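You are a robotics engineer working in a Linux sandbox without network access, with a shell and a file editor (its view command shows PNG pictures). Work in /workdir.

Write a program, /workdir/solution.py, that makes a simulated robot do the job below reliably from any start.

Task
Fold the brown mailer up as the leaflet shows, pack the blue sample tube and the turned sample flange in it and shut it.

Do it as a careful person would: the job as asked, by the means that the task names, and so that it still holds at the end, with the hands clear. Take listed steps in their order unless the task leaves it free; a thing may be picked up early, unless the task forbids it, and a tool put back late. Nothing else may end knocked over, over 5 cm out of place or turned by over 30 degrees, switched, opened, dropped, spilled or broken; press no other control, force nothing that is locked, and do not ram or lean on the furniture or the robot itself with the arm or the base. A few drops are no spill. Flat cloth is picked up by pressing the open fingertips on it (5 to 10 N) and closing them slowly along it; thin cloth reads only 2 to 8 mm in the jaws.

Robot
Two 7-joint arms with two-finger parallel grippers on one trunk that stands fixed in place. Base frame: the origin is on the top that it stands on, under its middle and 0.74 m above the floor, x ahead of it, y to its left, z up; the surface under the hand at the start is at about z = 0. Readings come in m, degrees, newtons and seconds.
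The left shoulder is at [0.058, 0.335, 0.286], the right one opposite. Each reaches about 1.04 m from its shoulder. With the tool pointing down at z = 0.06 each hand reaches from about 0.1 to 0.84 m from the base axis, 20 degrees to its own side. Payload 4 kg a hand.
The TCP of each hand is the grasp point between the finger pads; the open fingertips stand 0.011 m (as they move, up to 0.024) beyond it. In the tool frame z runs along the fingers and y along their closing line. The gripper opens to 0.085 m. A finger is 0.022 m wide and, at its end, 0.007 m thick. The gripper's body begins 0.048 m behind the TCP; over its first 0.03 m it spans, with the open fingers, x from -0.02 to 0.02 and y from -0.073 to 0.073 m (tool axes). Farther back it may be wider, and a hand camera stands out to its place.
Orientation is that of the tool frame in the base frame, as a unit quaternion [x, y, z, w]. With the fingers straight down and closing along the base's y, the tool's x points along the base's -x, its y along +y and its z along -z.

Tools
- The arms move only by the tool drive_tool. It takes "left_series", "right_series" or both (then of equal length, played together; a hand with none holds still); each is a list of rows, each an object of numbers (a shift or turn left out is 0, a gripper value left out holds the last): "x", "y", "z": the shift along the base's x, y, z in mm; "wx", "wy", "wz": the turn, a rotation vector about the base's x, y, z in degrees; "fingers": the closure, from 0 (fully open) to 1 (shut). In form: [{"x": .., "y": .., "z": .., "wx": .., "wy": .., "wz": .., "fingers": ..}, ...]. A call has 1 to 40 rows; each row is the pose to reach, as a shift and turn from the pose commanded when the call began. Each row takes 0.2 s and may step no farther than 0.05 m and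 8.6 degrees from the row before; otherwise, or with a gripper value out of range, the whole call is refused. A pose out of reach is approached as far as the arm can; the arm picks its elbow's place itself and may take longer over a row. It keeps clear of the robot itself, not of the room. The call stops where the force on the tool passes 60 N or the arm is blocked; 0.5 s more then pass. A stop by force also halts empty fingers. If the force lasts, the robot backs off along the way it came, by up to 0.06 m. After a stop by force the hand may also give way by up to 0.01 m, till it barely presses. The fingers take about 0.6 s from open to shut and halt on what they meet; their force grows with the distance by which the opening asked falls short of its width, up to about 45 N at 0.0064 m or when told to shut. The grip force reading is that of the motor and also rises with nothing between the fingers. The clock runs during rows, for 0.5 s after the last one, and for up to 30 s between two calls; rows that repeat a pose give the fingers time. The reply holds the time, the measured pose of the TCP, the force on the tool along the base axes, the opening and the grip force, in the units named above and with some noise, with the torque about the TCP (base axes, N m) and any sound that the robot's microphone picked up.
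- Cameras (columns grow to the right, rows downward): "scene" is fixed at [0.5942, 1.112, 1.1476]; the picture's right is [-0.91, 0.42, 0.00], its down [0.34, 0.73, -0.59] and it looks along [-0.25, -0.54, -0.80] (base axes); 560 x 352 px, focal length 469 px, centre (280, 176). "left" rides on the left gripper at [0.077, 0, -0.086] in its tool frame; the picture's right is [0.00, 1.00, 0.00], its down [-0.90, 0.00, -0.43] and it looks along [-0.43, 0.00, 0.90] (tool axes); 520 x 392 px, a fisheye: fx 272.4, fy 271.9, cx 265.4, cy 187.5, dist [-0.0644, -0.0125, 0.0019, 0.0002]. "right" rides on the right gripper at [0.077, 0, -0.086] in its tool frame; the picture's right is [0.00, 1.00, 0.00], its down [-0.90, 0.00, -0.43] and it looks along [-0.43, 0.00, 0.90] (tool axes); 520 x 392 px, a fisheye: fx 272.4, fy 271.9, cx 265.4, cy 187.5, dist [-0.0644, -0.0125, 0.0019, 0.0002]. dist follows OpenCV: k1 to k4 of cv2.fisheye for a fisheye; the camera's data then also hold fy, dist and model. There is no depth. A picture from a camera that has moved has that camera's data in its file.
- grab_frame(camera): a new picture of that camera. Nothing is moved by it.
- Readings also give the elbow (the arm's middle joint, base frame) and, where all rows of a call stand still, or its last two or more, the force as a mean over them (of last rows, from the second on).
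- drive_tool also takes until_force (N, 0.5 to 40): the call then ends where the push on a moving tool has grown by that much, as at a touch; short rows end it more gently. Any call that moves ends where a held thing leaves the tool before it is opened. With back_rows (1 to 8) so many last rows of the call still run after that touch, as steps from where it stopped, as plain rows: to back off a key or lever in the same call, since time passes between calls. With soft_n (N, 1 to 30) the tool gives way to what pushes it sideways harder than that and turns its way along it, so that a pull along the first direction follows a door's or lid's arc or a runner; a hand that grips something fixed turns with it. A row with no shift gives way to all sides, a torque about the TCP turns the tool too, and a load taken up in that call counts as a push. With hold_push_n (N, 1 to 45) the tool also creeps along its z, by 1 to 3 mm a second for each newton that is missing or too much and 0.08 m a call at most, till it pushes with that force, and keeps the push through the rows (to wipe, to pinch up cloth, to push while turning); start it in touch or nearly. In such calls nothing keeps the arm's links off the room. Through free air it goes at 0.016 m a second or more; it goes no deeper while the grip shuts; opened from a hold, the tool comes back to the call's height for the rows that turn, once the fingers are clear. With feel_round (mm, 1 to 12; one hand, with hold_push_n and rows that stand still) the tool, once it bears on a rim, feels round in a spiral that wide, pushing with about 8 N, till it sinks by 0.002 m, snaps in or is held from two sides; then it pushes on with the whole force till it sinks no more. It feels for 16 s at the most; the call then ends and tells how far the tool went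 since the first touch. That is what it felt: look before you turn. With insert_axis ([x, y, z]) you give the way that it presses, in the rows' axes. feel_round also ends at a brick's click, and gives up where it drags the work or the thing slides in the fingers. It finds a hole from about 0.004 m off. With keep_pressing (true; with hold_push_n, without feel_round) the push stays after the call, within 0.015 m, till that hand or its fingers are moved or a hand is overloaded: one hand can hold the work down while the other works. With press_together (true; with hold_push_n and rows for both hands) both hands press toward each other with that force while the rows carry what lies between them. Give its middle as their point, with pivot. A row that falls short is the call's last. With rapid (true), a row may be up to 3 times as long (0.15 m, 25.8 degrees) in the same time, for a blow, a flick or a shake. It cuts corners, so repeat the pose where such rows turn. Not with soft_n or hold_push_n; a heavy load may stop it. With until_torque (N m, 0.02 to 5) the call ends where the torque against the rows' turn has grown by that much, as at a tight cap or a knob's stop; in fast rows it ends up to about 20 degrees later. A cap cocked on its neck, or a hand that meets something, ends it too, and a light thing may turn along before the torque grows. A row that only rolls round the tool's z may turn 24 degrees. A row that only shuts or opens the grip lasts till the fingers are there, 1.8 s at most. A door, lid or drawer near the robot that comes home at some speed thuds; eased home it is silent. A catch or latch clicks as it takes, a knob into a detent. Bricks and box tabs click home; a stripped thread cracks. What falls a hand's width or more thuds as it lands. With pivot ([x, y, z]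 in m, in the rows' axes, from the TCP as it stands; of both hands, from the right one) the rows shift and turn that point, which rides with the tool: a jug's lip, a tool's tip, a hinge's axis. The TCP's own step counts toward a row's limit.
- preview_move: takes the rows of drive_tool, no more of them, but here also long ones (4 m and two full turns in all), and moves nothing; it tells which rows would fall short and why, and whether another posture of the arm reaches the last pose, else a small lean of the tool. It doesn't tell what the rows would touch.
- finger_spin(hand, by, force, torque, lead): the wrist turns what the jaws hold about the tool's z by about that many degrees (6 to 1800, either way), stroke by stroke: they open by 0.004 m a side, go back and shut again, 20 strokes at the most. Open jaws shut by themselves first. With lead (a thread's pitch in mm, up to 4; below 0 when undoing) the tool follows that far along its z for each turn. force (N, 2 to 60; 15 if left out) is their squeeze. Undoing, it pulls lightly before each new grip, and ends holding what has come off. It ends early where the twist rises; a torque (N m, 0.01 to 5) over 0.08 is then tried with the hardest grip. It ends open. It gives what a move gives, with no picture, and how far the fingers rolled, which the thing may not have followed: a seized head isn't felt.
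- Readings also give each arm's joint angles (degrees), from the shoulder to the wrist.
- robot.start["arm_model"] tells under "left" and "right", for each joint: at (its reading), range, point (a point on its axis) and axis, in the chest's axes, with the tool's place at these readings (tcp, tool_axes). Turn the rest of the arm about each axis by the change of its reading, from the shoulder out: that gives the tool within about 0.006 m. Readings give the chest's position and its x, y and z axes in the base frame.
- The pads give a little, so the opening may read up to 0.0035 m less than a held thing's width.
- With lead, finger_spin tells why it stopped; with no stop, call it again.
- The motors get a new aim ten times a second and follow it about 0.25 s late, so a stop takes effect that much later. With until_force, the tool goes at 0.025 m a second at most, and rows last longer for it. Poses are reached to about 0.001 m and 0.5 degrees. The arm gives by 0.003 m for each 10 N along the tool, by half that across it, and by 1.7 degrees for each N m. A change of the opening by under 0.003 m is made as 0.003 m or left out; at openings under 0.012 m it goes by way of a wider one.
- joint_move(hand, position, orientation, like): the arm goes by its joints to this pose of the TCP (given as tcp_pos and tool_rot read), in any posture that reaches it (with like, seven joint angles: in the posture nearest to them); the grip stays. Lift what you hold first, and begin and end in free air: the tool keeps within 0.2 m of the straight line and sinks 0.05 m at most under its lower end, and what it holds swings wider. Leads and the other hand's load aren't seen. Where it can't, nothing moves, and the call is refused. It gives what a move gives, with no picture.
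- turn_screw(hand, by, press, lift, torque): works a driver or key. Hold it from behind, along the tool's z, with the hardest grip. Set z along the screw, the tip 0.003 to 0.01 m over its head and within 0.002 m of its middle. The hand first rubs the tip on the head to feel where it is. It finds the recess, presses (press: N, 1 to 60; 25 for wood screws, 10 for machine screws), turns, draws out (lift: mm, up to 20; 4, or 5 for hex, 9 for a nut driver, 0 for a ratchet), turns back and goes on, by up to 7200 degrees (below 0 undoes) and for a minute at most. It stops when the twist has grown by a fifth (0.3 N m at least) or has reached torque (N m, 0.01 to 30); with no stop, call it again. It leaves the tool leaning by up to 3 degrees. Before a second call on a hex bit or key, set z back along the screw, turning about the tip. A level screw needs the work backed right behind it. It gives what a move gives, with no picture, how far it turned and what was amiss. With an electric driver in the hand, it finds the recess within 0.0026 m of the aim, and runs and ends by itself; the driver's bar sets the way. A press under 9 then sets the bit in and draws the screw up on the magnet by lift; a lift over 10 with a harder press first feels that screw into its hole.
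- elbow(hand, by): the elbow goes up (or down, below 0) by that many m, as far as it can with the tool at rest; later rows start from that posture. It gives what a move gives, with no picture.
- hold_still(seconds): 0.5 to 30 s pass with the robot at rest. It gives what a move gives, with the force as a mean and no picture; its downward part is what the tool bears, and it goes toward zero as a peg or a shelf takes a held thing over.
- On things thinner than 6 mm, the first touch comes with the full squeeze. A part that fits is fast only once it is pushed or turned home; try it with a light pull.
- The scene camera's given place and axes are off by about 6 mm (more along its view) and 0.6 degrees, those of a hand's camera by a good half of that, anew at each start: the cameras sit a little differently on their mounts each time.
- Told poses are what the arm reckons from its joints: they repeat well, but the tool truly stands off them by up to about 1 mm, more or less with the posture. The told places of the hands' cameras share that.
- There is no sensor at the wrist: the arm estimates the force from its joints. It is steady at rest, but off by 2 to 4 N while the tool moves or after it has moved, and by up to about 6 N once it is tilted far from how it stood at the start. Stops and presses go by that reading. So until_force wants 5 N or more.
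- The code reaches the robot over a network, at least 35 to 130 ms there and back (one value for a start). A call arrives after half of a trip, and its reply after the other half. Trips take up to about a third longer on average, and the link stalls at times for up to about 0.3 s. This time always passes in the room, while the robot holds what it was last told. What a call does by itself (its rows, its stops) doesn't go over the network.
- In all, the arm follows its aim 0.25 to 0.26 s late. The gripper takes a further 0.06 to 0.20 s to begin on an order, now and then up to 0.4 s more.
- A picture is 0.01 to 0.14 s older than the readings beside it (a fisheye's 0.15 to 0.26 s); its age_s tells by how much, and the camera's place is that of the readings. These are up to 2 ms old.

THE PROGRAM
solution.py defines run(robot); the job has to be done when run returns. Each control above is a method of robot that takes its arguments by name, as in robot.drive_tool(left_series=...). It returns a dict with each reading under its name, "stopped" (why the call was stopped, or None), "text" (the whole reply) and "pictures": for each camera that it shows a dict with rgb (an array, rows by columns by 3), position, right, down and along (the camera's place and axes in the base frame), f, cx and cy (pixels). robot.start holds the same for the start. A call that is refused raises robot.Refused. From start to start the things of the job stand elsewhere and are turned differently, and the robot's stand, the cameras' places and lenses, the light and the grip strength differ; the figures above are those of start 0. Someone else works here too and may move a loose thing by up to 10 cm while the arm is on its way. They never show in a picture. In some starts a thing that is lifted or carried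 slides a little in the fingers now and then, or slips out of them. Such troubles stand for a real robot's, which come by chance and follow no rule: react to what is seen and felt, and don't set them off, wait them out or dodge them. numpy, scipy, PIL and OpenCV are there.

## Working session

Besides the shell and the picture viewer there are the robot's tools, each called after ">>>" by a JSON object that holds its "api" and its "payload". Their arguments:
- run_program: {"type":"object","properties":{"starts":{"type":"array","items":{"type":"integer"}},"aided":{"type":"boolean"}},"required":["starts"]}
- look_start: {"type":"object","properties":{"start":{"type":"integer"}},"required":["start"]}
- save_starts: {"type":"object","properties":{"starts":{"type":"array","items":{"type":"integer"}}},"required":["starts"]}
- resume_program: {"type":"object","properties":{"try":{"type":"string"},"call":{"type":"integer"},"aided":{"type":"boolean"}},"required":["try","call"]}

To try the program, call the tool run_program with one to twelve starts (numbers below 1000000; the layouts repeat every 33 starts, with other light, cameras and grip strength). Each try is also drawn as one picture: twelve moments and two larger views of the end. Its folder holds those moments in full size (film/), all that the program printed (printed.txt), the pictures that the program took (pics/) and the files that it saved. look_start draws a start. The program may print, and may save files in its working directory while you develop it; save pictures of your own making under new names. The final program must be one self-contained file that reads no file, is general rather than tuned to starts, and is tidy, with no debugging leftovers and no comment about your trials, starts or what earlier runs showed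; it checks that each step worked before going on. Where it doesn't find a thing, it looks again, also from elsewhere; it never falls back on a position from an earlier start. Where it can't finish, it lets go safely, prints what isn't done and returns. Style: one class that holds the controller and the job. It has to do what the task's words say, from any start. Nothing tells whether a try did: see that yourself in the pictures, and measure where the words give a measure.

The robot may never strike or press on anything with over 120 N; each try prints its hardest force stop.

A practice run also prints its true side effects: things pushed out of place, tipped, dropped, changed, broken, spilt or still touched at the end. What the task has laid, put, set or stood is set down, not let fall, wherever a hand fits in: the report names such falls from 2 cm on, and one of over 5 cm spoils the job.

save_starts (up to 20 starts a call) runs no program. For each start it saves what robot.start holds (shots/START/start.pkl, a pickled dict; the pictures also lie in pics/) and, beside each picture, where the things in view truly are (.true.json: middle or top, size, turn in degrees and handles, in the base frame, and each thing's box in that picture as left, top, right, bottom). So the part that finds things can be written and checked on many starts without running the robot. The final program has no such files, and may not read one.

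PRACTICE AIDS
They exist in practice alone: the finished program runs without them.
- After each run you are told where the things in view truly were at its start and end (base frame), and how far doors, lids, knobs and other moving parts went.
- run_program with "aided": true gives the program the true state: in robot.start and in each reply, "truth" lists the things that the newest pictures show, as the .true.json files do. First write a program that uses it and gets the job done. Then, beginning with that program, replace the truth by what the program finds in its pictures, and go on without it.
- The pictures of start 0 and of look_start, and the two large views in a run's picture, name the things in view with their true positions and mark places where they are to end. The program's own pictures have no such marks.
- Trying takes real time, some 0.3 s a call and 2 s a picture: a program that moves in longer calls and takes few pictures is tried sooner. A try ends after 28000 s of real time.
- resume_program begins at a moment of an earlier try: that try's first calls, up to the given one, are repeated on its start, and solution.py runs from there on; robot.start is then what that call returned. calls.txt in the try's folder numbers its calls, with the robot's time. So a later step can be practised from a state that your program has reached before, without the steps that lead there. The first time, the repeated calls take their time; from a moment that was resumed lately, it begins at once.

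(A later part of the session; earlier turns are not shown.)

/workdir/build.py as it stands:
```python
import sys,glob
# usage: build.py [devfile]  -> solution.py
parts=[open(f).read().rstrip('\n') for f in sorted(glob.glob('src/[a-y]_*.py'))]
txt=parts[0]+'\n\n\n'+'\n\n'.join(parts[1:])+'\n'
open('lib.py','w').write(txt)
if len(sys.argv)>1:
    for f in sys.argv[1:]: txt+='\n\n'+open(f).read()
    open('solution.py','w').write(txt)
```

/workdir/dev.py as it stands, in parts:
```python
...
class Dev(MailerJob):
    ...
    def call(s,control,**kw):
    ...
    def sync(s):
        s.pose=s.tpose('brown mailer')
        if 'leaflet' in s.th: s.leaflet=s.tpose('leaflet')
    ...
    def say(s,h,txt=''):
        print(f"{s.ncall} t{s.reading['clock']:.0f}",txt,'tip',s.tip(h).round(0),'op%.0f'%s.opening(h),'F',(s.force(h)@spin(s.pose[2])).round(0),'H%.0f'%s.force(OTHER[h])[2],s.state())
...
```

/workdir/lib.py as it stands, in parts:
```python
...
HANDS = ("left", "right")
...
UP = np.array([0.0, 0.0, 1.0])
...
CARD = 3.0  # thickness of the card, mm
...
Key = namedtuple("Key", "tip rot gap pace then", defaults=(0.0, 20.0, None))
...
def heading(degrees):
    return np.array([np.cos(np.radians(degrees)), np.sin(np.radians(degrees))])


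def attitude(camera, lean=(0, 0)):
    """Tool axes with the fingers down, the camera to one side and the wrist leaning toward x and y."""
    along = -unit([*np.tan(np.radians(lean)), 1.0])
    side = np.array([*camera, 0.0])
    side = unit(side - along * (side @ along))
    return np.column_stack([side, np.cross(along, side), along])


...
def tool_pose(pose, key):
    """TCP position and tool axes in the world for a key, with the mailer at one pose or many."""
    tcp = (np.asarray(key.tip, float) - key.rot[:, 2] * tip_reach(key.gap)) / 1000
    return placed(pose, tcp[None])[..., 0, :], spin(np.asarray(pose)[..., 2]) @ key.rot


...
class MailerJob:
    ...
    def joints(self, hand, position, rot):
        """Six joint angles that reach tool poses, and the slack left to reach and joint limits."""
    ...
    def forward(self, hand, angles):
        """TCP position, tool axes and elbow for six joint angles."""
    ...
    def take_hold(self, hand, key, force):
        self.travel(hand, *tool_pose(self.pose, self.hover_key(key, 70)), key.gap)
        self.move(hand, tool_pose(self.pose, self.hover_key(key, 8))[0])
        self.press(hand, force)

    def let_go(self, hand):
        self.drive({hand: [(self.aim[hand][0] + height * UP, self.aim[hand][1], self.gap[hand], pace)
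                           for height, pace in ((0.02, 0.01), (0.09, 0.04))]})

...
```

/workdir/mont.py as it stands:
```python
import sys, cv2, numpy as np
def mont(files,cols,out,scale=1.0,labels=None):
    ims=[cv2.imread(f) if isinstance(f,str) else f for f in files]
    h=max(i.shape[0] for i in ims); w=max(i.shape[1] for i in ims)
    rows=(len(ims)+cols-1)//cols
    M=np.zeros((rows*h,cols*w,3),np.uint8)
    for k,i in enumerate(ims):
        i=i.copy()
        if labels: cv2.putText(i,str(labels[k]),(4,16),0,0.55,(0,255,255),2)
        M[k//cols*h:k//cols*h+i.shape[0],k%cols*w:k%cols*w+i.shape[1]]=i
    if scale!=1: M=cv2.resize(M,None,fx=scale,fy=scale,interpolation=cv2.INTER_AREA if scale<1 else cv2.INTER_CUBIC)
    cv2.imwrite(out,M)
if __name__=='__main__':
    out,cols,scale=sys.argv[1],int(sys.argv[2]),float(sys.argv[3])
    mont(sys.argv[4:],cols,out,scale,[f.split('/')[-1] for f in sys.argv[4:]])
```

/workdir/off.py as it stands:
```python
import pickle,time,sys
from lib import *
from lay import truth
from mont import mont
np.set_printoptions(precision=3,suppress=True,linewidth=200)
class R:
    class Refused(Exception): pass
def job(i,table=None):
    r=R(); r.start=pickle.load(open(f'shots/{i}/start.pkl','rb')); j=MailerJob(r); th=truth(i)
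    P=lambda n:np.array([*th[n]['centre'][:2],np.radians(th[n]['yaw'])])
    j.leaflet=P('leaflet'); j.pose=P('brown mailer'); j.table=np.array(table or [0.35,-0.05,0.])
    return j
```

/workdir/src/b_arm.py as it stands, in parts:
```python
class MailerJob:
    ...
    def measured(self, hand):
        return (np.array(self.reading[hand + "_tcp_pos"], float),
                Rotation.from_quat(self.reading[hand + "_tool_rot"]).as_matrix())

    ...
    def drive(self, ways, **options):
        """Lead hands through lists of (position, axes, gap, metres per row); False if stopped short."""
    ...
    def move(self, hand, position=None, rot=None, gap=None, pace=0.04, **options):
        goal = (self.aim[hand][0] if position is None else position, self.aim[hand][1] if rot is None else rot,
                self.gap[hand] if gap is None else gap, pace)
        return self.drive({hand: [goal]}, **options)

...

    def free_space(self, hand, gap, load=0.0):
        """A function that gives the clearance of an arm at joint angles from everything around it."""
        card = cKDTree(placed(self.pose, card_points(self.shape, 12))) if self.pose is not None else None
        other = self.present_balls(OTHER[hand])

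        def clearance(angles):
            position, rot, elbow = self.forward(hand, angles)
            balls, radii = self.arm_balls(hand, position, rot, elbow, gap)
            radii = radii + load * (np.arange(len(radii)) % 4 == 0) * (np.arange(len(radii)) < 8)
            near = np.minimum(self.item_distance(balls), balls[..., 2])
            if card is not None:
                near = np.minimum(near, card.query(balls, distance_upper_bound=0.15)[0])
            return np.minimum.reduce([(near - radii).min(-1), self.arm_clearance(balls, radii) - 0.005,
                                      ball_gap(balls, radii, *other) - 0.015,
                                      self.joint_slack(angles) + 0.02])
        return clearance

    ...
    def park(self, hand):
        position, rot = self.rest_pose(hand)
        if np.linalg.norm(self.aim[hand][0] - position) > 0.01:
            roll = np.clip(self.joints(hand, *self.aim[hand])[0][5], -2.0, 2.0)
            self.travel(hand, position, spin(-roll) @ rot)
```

View /workdir/runs/011_start20/film.png

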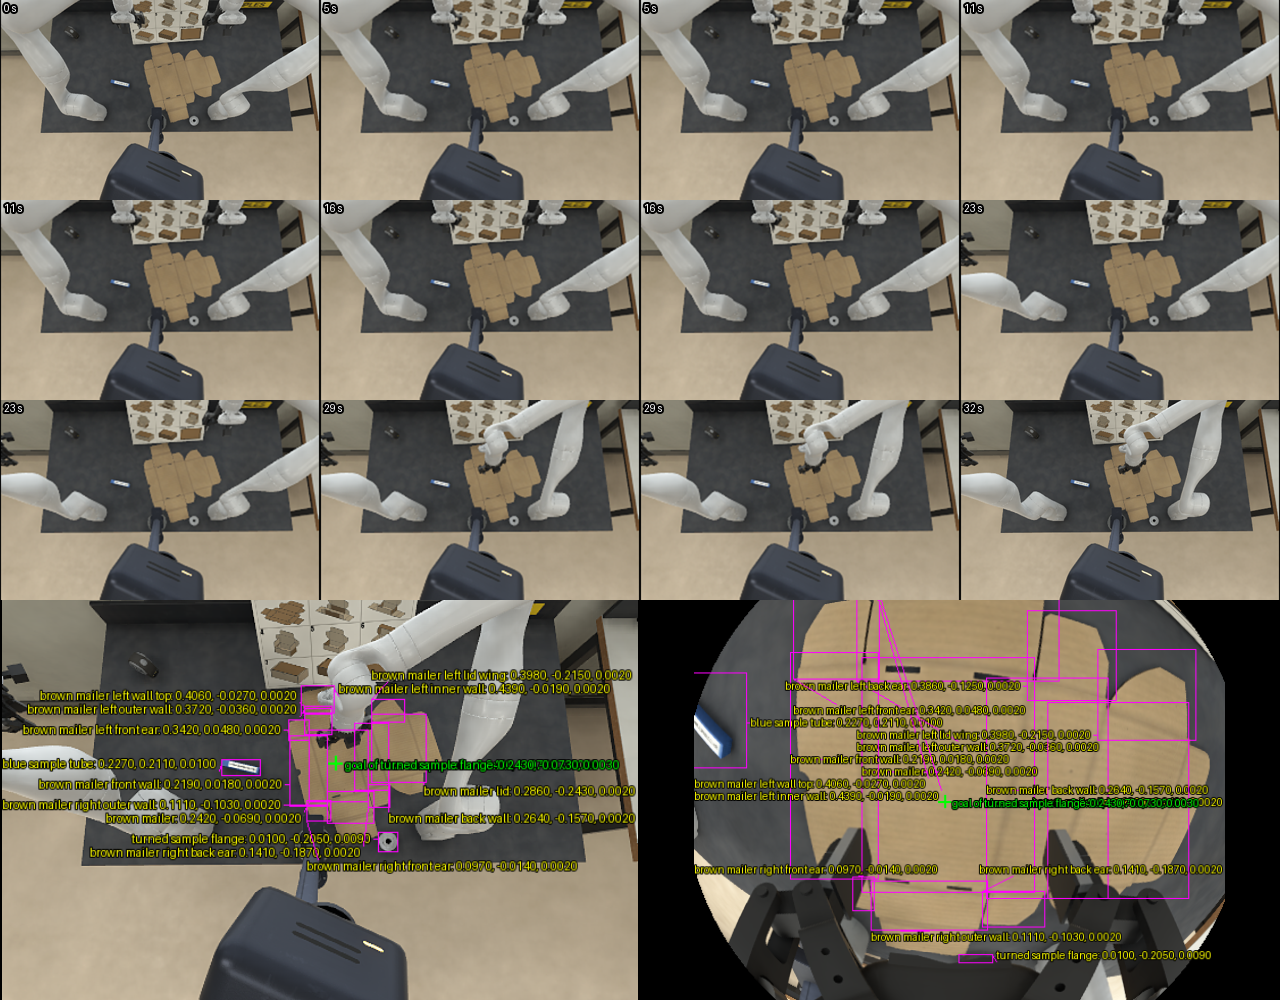

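```bash
cd /workdir; cat > t2.py <<'EOF'
from off import *
for i in range(33):
    j=job(i); s=j.reading
    print(i,*[f"{np.round(s[h+'_tcp_pos'],2)} {np.round(s[h+'_joint angles']).astype(int)} de={np.linalg.norm(j.forward(h,j.joints(h,*j.aim[h])[0])[2]-s[h+'_elbow']):.2f} |" for h in HANDS])
EOF
python t2.py
```

```text
0 [0.44 0.62 0.28] [ -24   24   20   82   -8   76 -135] de=0.03 | [0.37 0.05 0.25] [ 50  28   0  80   0  72 129] de=0.01 |
1 [ 0.45 -0.08  0.34] [ 49  37   8  48  -5  96 137] de=0.01 | [ 0.4  -0.52  0.33] [  -2   12   35   91   -7   80 -142] de=0.04 |
2 [0.45 0.51 0.31] [   4   19   42   86  -13   80 -142] de=0.07 | [0.37 0.03 0.27] [ 49  25   0  82   0  73 131] de=0.01 |
3 [ 0.54 -0.04  0.34] [ 38  45   4  32  -3 102 144] de=0.00 | [ 0.06 -0.8   0.24] [-78  26  18  88  -8  68 -83] de=0.03 |
4 [0.38 0.56 0.32] [ -15   13   26   91   -6   78 -138] de=0.03 | [0.38 0.01 0.3 ] [ 47  22   0  81   0  77 133] de=0.01 |
5 [0.42 0.65 0.29] [ -27   26   22   79  -10   77 -130] de=0.04 | [0.38 0.02 0.31] [ 48  23   0  78   0  80 132] de=0.01 |
6 [0.41 0.63 0.28] [ -36   22    7   84   -3   74 -136] de=0.01 | [0.37 0.04 0.34] [ 51  24   2  70  -1  86 131] de=0.00 |
7 [0.43 0.62 0.31] [ -23   23   24   79   -9   80 -133] de=0.04 | [0.38 0.02 0.29] [ 48  23   1  80   0  77 133] de=0.00 |
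8 [0.47 0.61 0.25] [ -17   29   28   81  -14   73 -134] de=0.06 | [0.38 0.02 0.3 ] [ 48  23   1  79   0  78 132] de=0.00 |
9 [0.42 0.51 0.31] [   0   14   34   92   -8   76 -145] de=0.04 | [0.37 0.04 0.32] [ 50  25   1  73   0  82 130] de=0.00 |
10 [0.45 0.54 0.25] [  -2   23   37   94  -14   69 -138] de=0.07 | [0.37 0.07 0.26] [ 53  28   2  77  -1  75 129] de=0.00 |
11 [0.41 0.63 0.3 ] [ -40   22    1   81    0   77 -139] de=0.00 | [0.38 0.   0.27] [ 46  22   0  85   0  73 134] de=0.01 |
12 [0.41 0.63 0.29] [ -32   22   12   82   -5   77 -135] de=0.02 | [0.38 0.03 0.27] [ 48  25  -1  82   0  73 131] de=0.01 |
13 [0.42 0.62 0.27] [ -29   23   14   84   -6   73 -136] de=0.02 | [0.37 0.06 0.31] [ 52  27   1  71  -1  82 129] de=0.00 |
14 [0.44 0.63 0.28] [ -18   27   31   79  -14   78 -130] de=0.06 | [0.38 0.01 0.25] [ 47  24   0  87   0  69 133] de=0.01 |
15 [0.45 0.07 0.24] [ 16  28 -26  85  12  70 136] de=0.06 | [ 0.51 -0.45  0.31] [  22   29   61   80  -25   85 -142] de=0.12 |
16 [0.41 0.2  0.29] [ -6  14 -32  97   8  71 152] de=0.05 | [ 0.42 -0.19  0.32] [-16  16 -48  91  12  78 146] de=0.08 |
17 [0.42 0.19 0.3 ] [ -4  14 -32  94   8  74 150] de=0.05 | [ 0.5  -0.21  0.27] [-18  33 -56  84  27  78 140] de=0.14 |
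18 [0.46 0.53 0.26] [  -1   24   38   90  -15   72 -138] de=0.07 | [0.37 0.05 0.25] [ 51  28   0  81   0  71 130] de=0.01 |
19 [0.51 0.56 0.24] [  -7   33   35   79  -19   74 -138] de=0.08 | [0.38 0.01 0.33] [ 47  22   0  75   0  84 133] de=0.01 |
20 [0.44 0.12 0.24] [  7  24 -30  92  13  68 140] de=0.07 | [ 0.38 -0.26  0.33] [121 -32  74 101  30  89 130] de=0.22 |
21 [0.44 0.61 0.29] [ -22   24   24   82  -10   76 -134] de=0.04 | [0.38 0.03 0.25] [ 47  25  -2  84   1  70 131] de=0.01 |
22 [0.47 0.59 0.24] [ -16   28   25   85  -12   70 -137] de=0.05 | [0.37 0.06 0.23] [ 48  29  -5  81   2  70 127] de=0.02 |
23 [0.21 0.78 0.27] [ -65   24   11   83   -5   73 -104] de=0.02 | [0.37 0.03 0.26] [ 47  25  -2  84   1  71 131] de=0.01 |
24 [0.36 0.52 0.34] [ -10    6   25   94   -3   80 -144] de=0.01 | [0.37 0.05 0.29] [ 52  26   1  76  -1  78 130] de=0.00 |
25 [0.21 0.78 0.31] [-56  24  24  78 -10  81 -99] de=0.04 | [0.37 0.05 0.27] [ 50  27   0  78   0  75 130] de=0.01 |
26 [0.48 0.25 0.28] [-28  29 -60  89  25  77 146] de=0.13 | [ 0.5  -0.21  0.28] [-17  32 -54  83  26  78 142] de=0.13 |
27 [0.42 0.55 0.3 ] [  -9   18   31   88   -9   76 -139] de=0.04 | [0.38 0.   0.33] [ 47  20   2  78   0  82 134] de=0.00 |
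28 [0.46 0.49 0.34] [  13   20   50   84  -15   84 -143] de=0.08 | [0.37 0.06 0.26] [ 52  27   2  79  -1  74 130] de=0.00 |
29 [0.52 0.55 0.25] [  -2   34   41   77  -22   77 -136] de=0.09 | [0.37 0.06 0.26] [ 52  28   1  78  -1  74 129] de=0.00 |
30 [0.44 0.61 0.25] [ -24   25   19   86   -8   70 -136] de=0.03 | [0.37 0.07 0.31] [ 54  27   2  69  -1  83 129] de=0.00 |
31 [0.42 0.62 0.26] [ -26   24   20   86   -8   72 -134] de=0.03 | [0.38 0.01 0.29] [ 46  22  -1  81   0  76 132] de=0.01 |
32 [0.44 0.48 0.29] [   5   16   36   92  -10   74 -148] de=0.05 | [0.37 0.05 0.27] [ 52  26   2  78  -1  75 131] de=0.00 |
```

```bash
cd /workdir; python - <<'EOF'
s=open('src/b_arm.py').read()
s=s.replace('''    def free_space(self''','''    def straighten(self, hand):
        """In free air: bring an elbow that has swung sideways back over the line from shoulder to wrist."""
        angles = self.joints(hand, *self.aim[hand])[0]
        if np.linalg.norm(self.forward(hand, angles)[2] - self.reading[hand + "_elbow"]) > 0.03:
            self.call("elbow", hand=hand, by=0.3)
        if abs(self.reading[hand + "_joint angles"][2]) > 50 and self.aim[hand][0][2] > 0.2:
            pan, lift, bend, twist, flex, roll = np.degrees(angles)
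            side = 1 if hand == "left" else -1
            self.call("joint_move", hand=hand, position=list(map(float, self.aim[hand][0])),
                      orientation=list(map(float, Rotation.from_matrix(self.aim[hand][1]).as_quat())),
                      like=list(map(float, (-side * pan, lift, 0, bend, -side * twist, flex, side * roll))))

    def free_space(self''')
open('src/b_arm.py','w').write(s)
EOF
cat > x.py <<'EOF'
def run(robot):
    j=Dev(robot); j.sync()
    for h in HANDS:
        j.straighten(h); print(j.reading['clock'],j.reading[h+'_joint angles'],np.degrees(j.joints(h,*j.aim[h])[0]),j.measured(h)[0]-j.aim[h][0])
    j.park('left')
    key=Key((0,0,CARD),attitude(heading(165)),80)
    h='right'
    j.take_hold(h,key,8); j.say(h,'held'); print(j.reading[h+'_joint angles'])
    def drag(d):
        p0=j.pose.copy(); p1=p0+d; z=j.aim[h][0][2]; way=[]
        for u in np.linspace(0,1,6)[1:]:
            p,R=tool_pose(p0+d*u,key); p[2]=z; way.append((p,R,80,0.02))
        j.drive({h:way}); j.pose=p1; j.say(h,f'want {p1[:2]} {np.degrees(p1[2]):.0f}'); 
    drag(np.array([0,0.05,0])); drag(np.array([0,0,0.3]))
    j.move(h,j.aim[h][0]-0.003*UP); j.say(h,'more')
    drag(np.array([0,0,-0.3])); drag(np.array([0,-0.05,0]))
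    j.let_go(h); j.say(h,'off')
EOF
python build.py dev.py x.py
```

```text
(no output)
```

>>> {"api": "run_program", "payload": {"starts": [20], "aided": true}}

```text
start 20: the program ran to its end; ended at 30 s after 15 calls; force stops 0; side effects: none; picture: runs/013_start20/film.png
truly, at the start (base frame, m): brown mailer middle [0.242, -0.069, 0.002], turned -166.0 degrees; blue sample tube middle [0.227, 0.211, 0.01], turned -104.0 degrees; brown mailer inside top [0.243, -0.073, 0.003], turned -166.0 degrees; turned sample flange middle [0.01, -0.205, 0.009], turned 124.0 degrees; brown mailer left front ear middle [0.342, 0.048, 0.002], turned to -0.0 degrees (shut 90.0, open 0.0); leaflet middle [0.579, -0.062, 0.133], turned -87.0 degrees; brown mailer left inner wall middle [0.439, -0.019, 0.002], turned to 0.0 degrees (shut 90.0, open 0.0); brown mailer left wall top middle [0.406, -0.027, 0.002], turned to 0.0 degrees (shut 90.0, open 0.0); brown mailer left outer wall middle [0.372, -0.036, 0.002], turned to -0.0 degrees (shut 90.0, open 0.0); brown mailer left lid wing middle [0.398, -0.215, 0.002], turned to 0.0 degrees (shut 90.0, open 0.0); brown mailer lid middle [0.286, -0.243, 0.002], turned to -0.0 degrees (shut 90.0, open 0.0); brown mailer tuck flap middle [0.307, -0.326, 0.002], turned to -0.0 degrees (shut 90.0, open 0.0); brown mailer front wall middle [0.219, 0.018, 0.002], turned to 0.0 degrees (shut 90.0, open 0.0); brown mailer left back ear middle [0.386, -0.125, 0.002], turned to 0.0 degrees (shut 90.0, open 0.0); brown mailer back wall middle [0.264, -0.157, 0.002], turned to -0.0 degrees (shut 90.0, open 0.0); brown mailer right lid wing middle [0.174, -0.272, 0.002], turned to 0.0 degrees (shut 90.0, open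 0.0)
truly, at the end (base frame, m): brown mailer middle [0.243, -0.078, 0.002], turned -166.0 degrees; blue sample tube middle [0.227, 0.211, 0.01], turned -104.0 degrees; brown mailer inside top [0.244, -0.082, 0.003], turned -166.0 degrees; turned sample flange middle [0.01, -0.205, 0.009], turned 124.0 degrees; brown mailer front wall middle [0.221, 0.009, 0.002], turned to 0.2 degrees (shut 90.0, open 0.0); brown mailer back wall middle [0.265, -0.166, 0.002], turned to -0.0 degrees (shut 90.0, open 0.0); brown mailer left outer wall middle [0.374, -0.045, 0.002], turned to 0.1 degrees (shut 90.0, open 0.0); brown mailer right outer wall middle [0.112, -0.112, 0.002], turned to 0.0 degrees (shut 90.0, open 0.0); brown mailer left front ear middle [0.343, 0.039, 0.002], turned to 0.1 degrees (shut 90.0, open 0.0); brown mailer right front ear middle [0.099, -0.023, 0.002], turned to 0.1 degrees (shut 90.0, open 0.0); brown mailer left back ear middle [0.387, -0.134, 0.002], turned to 0.0 degrees (shut 90.0, open 0.0); brown mailer right back ear middle [0.143, -0.196, 0.002], turned to 0.0 degrees (shut 90.0, open 0.0); brown mailer left wall top middle [0.408, -0.037, 0.002], turned to 0.0 degrees (shut 90.0, open 0.0); brown mailer right wall top middle [0.078, -0.12, 0.002], turned to -0.0 degrees (shut 90.0, open 0.0); brown mailer lid middle [0.287, -0.252, 0.002], turned to 0.0 degrees (shut 90.0, open 0.0); brown mailer left inner wall middle [0.441, -0.028, 0.002], turned to 0.0 degrees (shut 90.0, open 0.0)
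truly, parts that move: brown mailer left front ear turns from 90 (shut) to 0 (open) degrees: -0 at the start, -0 to 0.1 on the way, 0.1 at the end; brown mailer left inner wall turns from 90 (shut) to 0 (open) degrees: 0 at the start, 0 to 0 on the way, 0 at the end; brown mailer left wall top turns from 90 (shut) to 0 (open) degrees: 0 at the start, 0 to 0 on the way, 0 at the end; brown mailer left outer wall turns from 90 (shut) to 0 (open) degrees: -0 at the start, -0 to 0.2 on the way, 0.1 at the end; brown mailer left lid wing turns from 90 (shut) to 0 (open) degrees: 0 at the start, 0 to 0 on the way, 0 at the end; brown mailer lid turns from 90 (shut) to 0 (open) degrees: -0 at the start, -0 to -0 on the way, 0 at the end; brown mailer tuck flap turns from 90 (shut) to 0 (open) degrees: -0 at the start, -0 to -0 on the way, -0 at the end; brown mailer front wall turns from 90 (shut) to 0 (open) degrees: 0 at the start, 0 to 0.2 on the way, 0.2 at the end
1.4 [16.8, 21.7, -16.2, 92.6, 6.5, 66.7, 145.5] [-28.476  20.559  93.076   0.     66.365 151.524] [ 0. -0.  0.]
8.4 [14.5, 1.9, 2.9, 99.5, 0.1, 78.4, 168.4] [  11.843    2.033   99.443   -0.024   78.412 -168.152] [0. 0. 0.]
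9 t21 held tip [ 0. -0.  3.] op82 F [1. 1. 8.] H1 [0.242 -0.069 0.002 -166.0 t0] 
[61.0, 35.2, 7.9, 131.1, -17.9, 14.7, -38.0]
10 t23 want [ 0.242 -0.019] -166 tip [0. 1. 3.] op82 F [1. 3. 6.] H1 [0.241 -0.049 0.002 -166.0 t0] 
11 t24 want [ 0.242 -0.019] -149 tip [-1. -1.  3.] op81 F [0. 1. 6.] H1 [0.241 -0.049 0.002 -166.0 t0] 
12 t25 more tip [-2. -1.  3.] op83 F [ 2.  2. 12.] H1 [0.241 -0.049 0.002 -166.0 t0] 
13 t27 want [ 0.242 -0.019] -166 tip [-2. -2.  2.] op83 F [-0.  2. 12.] H1 [0.241 -0.049 0.002 -166.0 t0] 
14 t29 want [ 0.242 -0.069] -166 tip [-2. -4.  3.] op82 F [-1. -5.  9.] H2 [0.243 -0.078 0.002 -166.0 t0] 
   !! 30.1 stopped in row 3 (right hand): the held thing left the tool; the commanded pose is now the measured one
15 t30 off tip [-0.  0. 27.] op79 F [ 0.  1. -0.] H2 [0.243 -0.078 0.002 -166.0 t0]
```

```bash
cd /workdir; cat > x.py <<'EOF'
def run(robot):
    j=Dev(robot); j.sync(); h='right'
    def drag(d,key,pace=0.02):
        j.sync(); p0=j.pose.copy(); d=np.array(d)
        j.move(h,j.aim[h][0]+d,pace=pace); j.sync(); j.say(h,f'want {d[:2]*1000} got {(j.pose-p0)[:2]*1000}')
    key=None
    for f in (0.004,0.004):
        j.move(h,j.aim[h][0]-f*UP); j.say(h,'more')
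        drag([0,0.06,0],key); drag([0,-0.06,0],key)
    drag([0,0.06,0],key,0.004); drag([0,-0.06,0],key,0.004)
    drag([-0.03,0.0,0],key); drag([0.03,0,0],key)
    j.move(h,j.aim[h][0]+0.03*UP);j.move(h,j.aim[h][0]+0.02*UP)
    j.sync(); key=Key((0,0,CARD),attitude(heading(165)),0)
    j.take_hold(h,key,25); j.say(h,'closed')
    drag([0,0.06,0],key); drag([0,-0.06,0],key)
    j.move(h,j.aim[h][0]+0.03*UP);j.move(h,j.aim[h][0]+0.02*UP)
    j.sync(); key=Key((0,0,CARD),attitude(heading(165),25*heading(165+180)),60)
    j.take_hold(h,key,25); j.say(h,'lean')
    drag([0,0.06,0],key); drag([0,-0.06,0],key)
EOF
python build.py dev.py x.py
```

```text
(no output)
```

>>> {"api": "resume_program", "payload": {"try": "013_start20", "call": 9, "aided": true}}

```text
start 20: the program crashed; ended at 40 s after 12 calls; force stops 0; side effects: none; picture: runs/014_start20/film.png
truly, at the start (base frame, m): brown mailer middle [0.242, -0.069, 0.002], turned -166.0 degrees; blue sample tube middle [0.227, 0.211, 0.01], turned -104.0 degrees; brown mailer inside top [0.243, -0.073, 0.003], turned -166.0 degrees; turned sample flange middle [0.01, -0.205, 0.009], turned 124.0 degrees; brown mailer left front ear middle [0.342, 0.048, 0.002], turned to -0.0 degrees (shut 90.0, open 0.0); leaflet middle [0.579, -0.062, 0.133], turned -87.0 degrees; brown mailer left inner wall middle [0.439, -0.019, 0.002], turned to 0.0 degrees (shut 90.0, open 0.0); brown mailer left wall top middle [0.406, -0.027, 0.002], turned to 0.0 degrees (shut 90.0, open 0.0); brown mailer left outer wall middle [0.372, -0.036, 0.002], turned to -0.0 degrees (shut 90.0, open 0.0); brown mailer left lid wing middle [0.398, -0.215, 0.002], turned to 0.0 degrees (shut 90.0, open 0.0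); brown mailer lid middle [0.286, -0.243, 0.002], turned to -0.0 degrees (shut 90.0, open 0.0); brown mailer tuck flap middle [0.307, -0.326, 0.002], turned to -0.0 degrees (shut 90.0, open 0.0); brown mailer front wall middle [0.219, 0.018, 0.002], turned to 0.0 degrees (shut 90.0, open 0.0); brown mailer left back ear middle [0.386, -0.125, 0.002], turned to 0.0 degrees (shut 90.0, open 0.0); brown mailer back wall middle [0.264, -0.157, 0.002], turned to -0.0 degrees (shut 90.0, open 0.0); brown mailer right lid wing middle [0.174, -0.272, 0.002], turned to 0.0 degrees (shut 90.0, open 0.0)
truly, at the end (base frame, m): brown mailer middle [0.238, -0.055, 0.002], turned -164.0 degrees; blue sample tube middle [0.227, 0.211, 0.01], turned -104.0 degrees; brown mailer inside top [0.24, -0.059, 0.003], turned -164.0 degrees; turned sample flange middle [0.01, -0.205, 0.009], turned 124.0 degrees; brown mailer back wall middle [0.263, -0.142, 0.002], turned to -0.0 degrees (shut 90.0, open 0.0); brown mailer right back ear middle [0.141, -0.175, 0.002], turned to 0.8 degrees (shut 90.0, open 0.0); brown mailer lid middle [0.287, -0.228, 0.002], turned to 0.0 degrees (shut 90.0, open 0.0); brown mailer right outer wall middle [0.109, -0.092, 0.002], turned to 0.1 degrees (shut 90.0, open 0.0); brown mailer front wall middle [0.214, 0.032, 0.002], turned to 0.3 degrees (shut 90.0, open 0.0); brown mailer left back ear middle [0.384, -0.107, 0.002], turned to 0.7 degrees (shut 90.0, open 0.0); brown mailer left outer wall middle [0.368, -0.018, 0.002], turned to 0.0 degrees (shut 90.0, open 0.0); brown mailer right wall top middle [0.075, -0.101, 0.002], turned to 0.0 degrees (shut 90.0, open 0.0); brown mailer right lid wing middle [0.176, -0.26, 0.002], turned to 0.5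 degrees (shut 90.0, open 0.0); brown mailer right front ear middle [0.093, -0.004, 0.002], turned to 0.3 degrees (shut 90.0, open 0.0); brown mailer left lid wing middle [0.398, -0.197, 0.002], turned to 0.5 degrees (shut 90.0, open 0.0); brown mailer left wall top middle [0.402, -0.009, 0.002], turned to 0.0 degrees (shut 90.0, open 0.0)
truly, parts that move: brown mailer left front ear turns from 90 (shut) to 0 (open) degrees: -0 at the start, -0 to 0.3 on the way, 0.3 at the end; brown mailer left inner wall turns from 90 (shut) to 0 (open) degrees: 0 at the start, -0.1 to 0 on the way, -0.1 at the end; brown mailer left wall top turns from 90 (shut) to 0 (open) degrees: 0 at the start, -0.1 to 0 on the way, 0 at the end; brown mailer left outer wall turns from 90 (shut) to 0 (open) degrees: -0 at the start, -0 to 0.3 on the way, 0 at the end; brown mailer left lid wing turns from 90 (shut) to 0 (open) degrees: 0 at the start, 0 to 0.5 on the way, 0.5 at the end; brown mailer lid turns from 90 (shut) to 0 (open) degrees: -0 at the start, -0.1 to -0 on the way, 0 at the end; brown mailer tuck flap turns from 90 (shut) to 0 (open) degrees: -0 at the start, -0 to -0 on the way, -0 at the end; brown mailer front wall turns from 90 (shut) to 0 (open) degrees: 0 at the start, 0 to 0.3 on the way, 0.3 at the end
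02 -166.0 t0] 
4 t25 more tip [10. 39.  2.] op84 F [ 1.  0. 13.] H1 [0.243 -0.063 0.002 -166.0 t0] 
5 t27 want [ 0. 60.] got [-1. 34.] tip [ 3. 16.  2.] op85 F [ 2.  4. 10.] H1 [0.242 -0.029 0.002 -166.0 t0] 
6 t29 want [  0. -60.] got [  1. -28.] tip [11. 43.  3.] op84 F [-0. -3. 10.] H1 [0.243 -0.057 0.002 -164.0 t0] 
7 t33 want [ 0. 60.] got [-1. 33.] tip [ 5. 22.  2.] op84 F [-0.  5. 11.] H1 [0.242 -0.024 0.002 -165.0 t0] 
8 t37 want [  0. -60.] got [  1. -29.] tip [12. 47.  3.] op84 F [-0. -2.  8.] H1 [0.243 -0.053 0.002 -165.0 t0] 
9 t38 want [-30.   0.] got [-20.  -1.] tip [22. 45.  1.] op85 F [-3.  3. 10.] H0 [0.223 -0.054 0.002 -164.0 t0] 
10 t39 want [30.  0.] got [15. -1.] tip [11. 48.  1.] op85 F [5. 0. 9.] H-0 [0.238 -0.055 0.002 -164.0 t0] 
   !! 39.5 stopped in row 1 (right hand): the held thing left the tool; the commanded pose is now the measured one
Traceback (most recent call last):
  File "solution.py", line 759, in run
    j.take_hold(h,key,25); j.say(h,'closed')
    ~~~~~~~~~~~^^^^^^^^^^
  File "solution.py", line 592, in take_hold
    self.travel(hand, *tool_pose(self.pose, self.hover_key(key, 70)), key.gap)
    ~~~~~~~~~~~^^^^^^^^^^^^^^^^^^^^^^^^^^^^^^^^^^^^^^^^^^^^^^^^^^^^^^^^^^^^^^^
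  File "solution.py", line 453, in travel
    path = self.route(hand, goal, self.free_space(hand, max(gap, self.gap[hand]), load))
  File "solution.py", line 418, in route
    allowed = np.minimum(clearance(ends) - 0.002, 0.02)
                         ~~~~~~~~~^^^^^^
  File "solution.py", line 407, in clearance
    return np.minimum.reduce([(near - radii).min(-1), self.arm_clearance(balls, radii) - 0.005,
                                                      ~~~~~~~~~~~~~~~~~~^^^^^^^^^^^^^^
  File "solution.py", line 296, in arm_clearance
    return np.minimum((self.room_distance(balls) - radii).min(-1),
                       ~~~~~~~~~~~~~~~~~~^^^^^^^
  File "solution.py", line 256, in room_distance
    along, depth, height = np.moveaxis(local(self.leaflet, points), -1, 0)
                                       ~~~~~^^^^^^^^^^^^^^^^^^^^^^
  File "solution.py", line 165, in local
    return (points - np.array([pose[0], pose[1], 0.0])) @ spin(pose[2])
                               ~~~~^^^
TypeError: 'NoneType' object is not subscriptable
```

```bash
cd /workdir; head -4 runs/014_start20/printed.txt; head -24 runs/014_start20/log.txt
```

```text
1 t22 more tip [-0. -1.  2.] op84 F [ 2.  2. 14.] H1 [0.242 -0.069 0.002 -166.0 t0] 
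   !! 23.3 stopped in row 3 (right hand): the held thing left the tool; the commanded pose is now the measured one
2 t23 want [ 0. 60.] got [ 0. 23.] tip [-2. -2.  3.] op82 F [1. 2. 4.] H0 [0.242 -0.046 0.002 -166.0 t0] 
3 t24 want [  0. -60.] got [  1. -17.] tip [10. 40.  3.] op82 F [-1.  1.  3.] H0 [0.243 -0.063 0.002 -166.0 t0] 
1 drive_tool t22.1 [('right_series', 1)] stop=None
    right [0.2419, -0.0684, 0.0139] [1.0, -0.008, 0.001, 0.002] q[61.1, 35.4, 8.0, 131.0, -17.9, 14.6, -38.1] F[-1.4, -2.5, 14.3] op0.0837 ff7.0
    [0.242 -0.069 0.002 -166.0 t0] 
2 drive_tool t23.3 [('right_series', 3)] stop=stopped in row 3 (right hand): the held thing left the tool; the commanded pose is now the measured one
    right [0.2431, -0.0435, 0.0151] [1.0, -0.012, 0.0, 0.002] q[64.4, 36.3, 9.6, 127.0, -18.2, 18.1, -40.6] F[-0.8, -2.0, 4.0] op0.0816 ff1.0
    [0.242 -0.046 0.002 -166.0 t0] 
3 drive_tool t24.5 [('right_series', 3)] stop=None
    right [0.2424, -0.1039, 0.0153] [1.0, -0.012, 0.0, 0.001] q[55.4, 34.0, 5.9, 136.0, -17.5, 10.7, -34.7] F[1.3, -0.8, 3.1] op0.0816 ff1.3
    [0.243 -0.063 0.002 -166.0 t0] 
4 drive_tool t25.2 [('right_series', 1)] stop=None
    right [0.2426, -0.1035, 0.014] [1.0, -0.012, 0.0, 0.002] q[55.5, 34.3, 5.9, 135.9, -17.5, 10.6, -34.7] F[-1.1, -0.7, 12.6] op0.084 ff5.0
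    [0.243 -0.063 0.002 -166.0 t0] 
5 drive_tool t27.3 [('right_series', 3)] stop=None
    right [0.2429, -0.0449, 0.0134] [1.0, -0.015, -0.001, 0.009] q[65.3, 36.8, 10.6, 126.5, -18.3, 19.0, -41.0] F[-0.7, -3.8, 10.5] op0.0849 ff5.4
    [0.242 -0.029 0.002 -166.0 t0] 
6 drive_tool t29.0 [('right_series', 3)] stop=None
    right [0.244, -0.1012, 0.0142] [1.0, -0.012, 0.0, -0.003] q[54.6, 34.3, 5.2, 135.8, -17.8, 10.3, -34.2] F[-0.4, 2.6, 10.0] op0.084 ff5.1
    [0.243 -0.057 0.002 -164.0 t0] 
7 drive_tool t33.2 [('right_series', 15)] stop=None
    right [0.2434, -0.0465, 0.0135] [1.0, -0.015, -0.002, 0.008] q[64.8, 36.7, 10.3, 126.8, -18.3, 18.8, -40.7] F[1.5, -4.7, 10.9] op0.0843 ff5.2
    [0.242 -0.024 0.002 -165.0 t0] 
8 drive_tool t36.8 [('right_series', 15)] stop=None
    right [0.2433, -0.1013, 0.0143] [1.0, -0.013, 0.002, -0.003] q[55.0, 34.3, 5.3, 136.0, -17.9, 10.0, -34.5] F[-0.2, 2.3, 8.2] op0.084 ff5.3
    [0.243 -0.053 0.002 -165.0 t0] 
```

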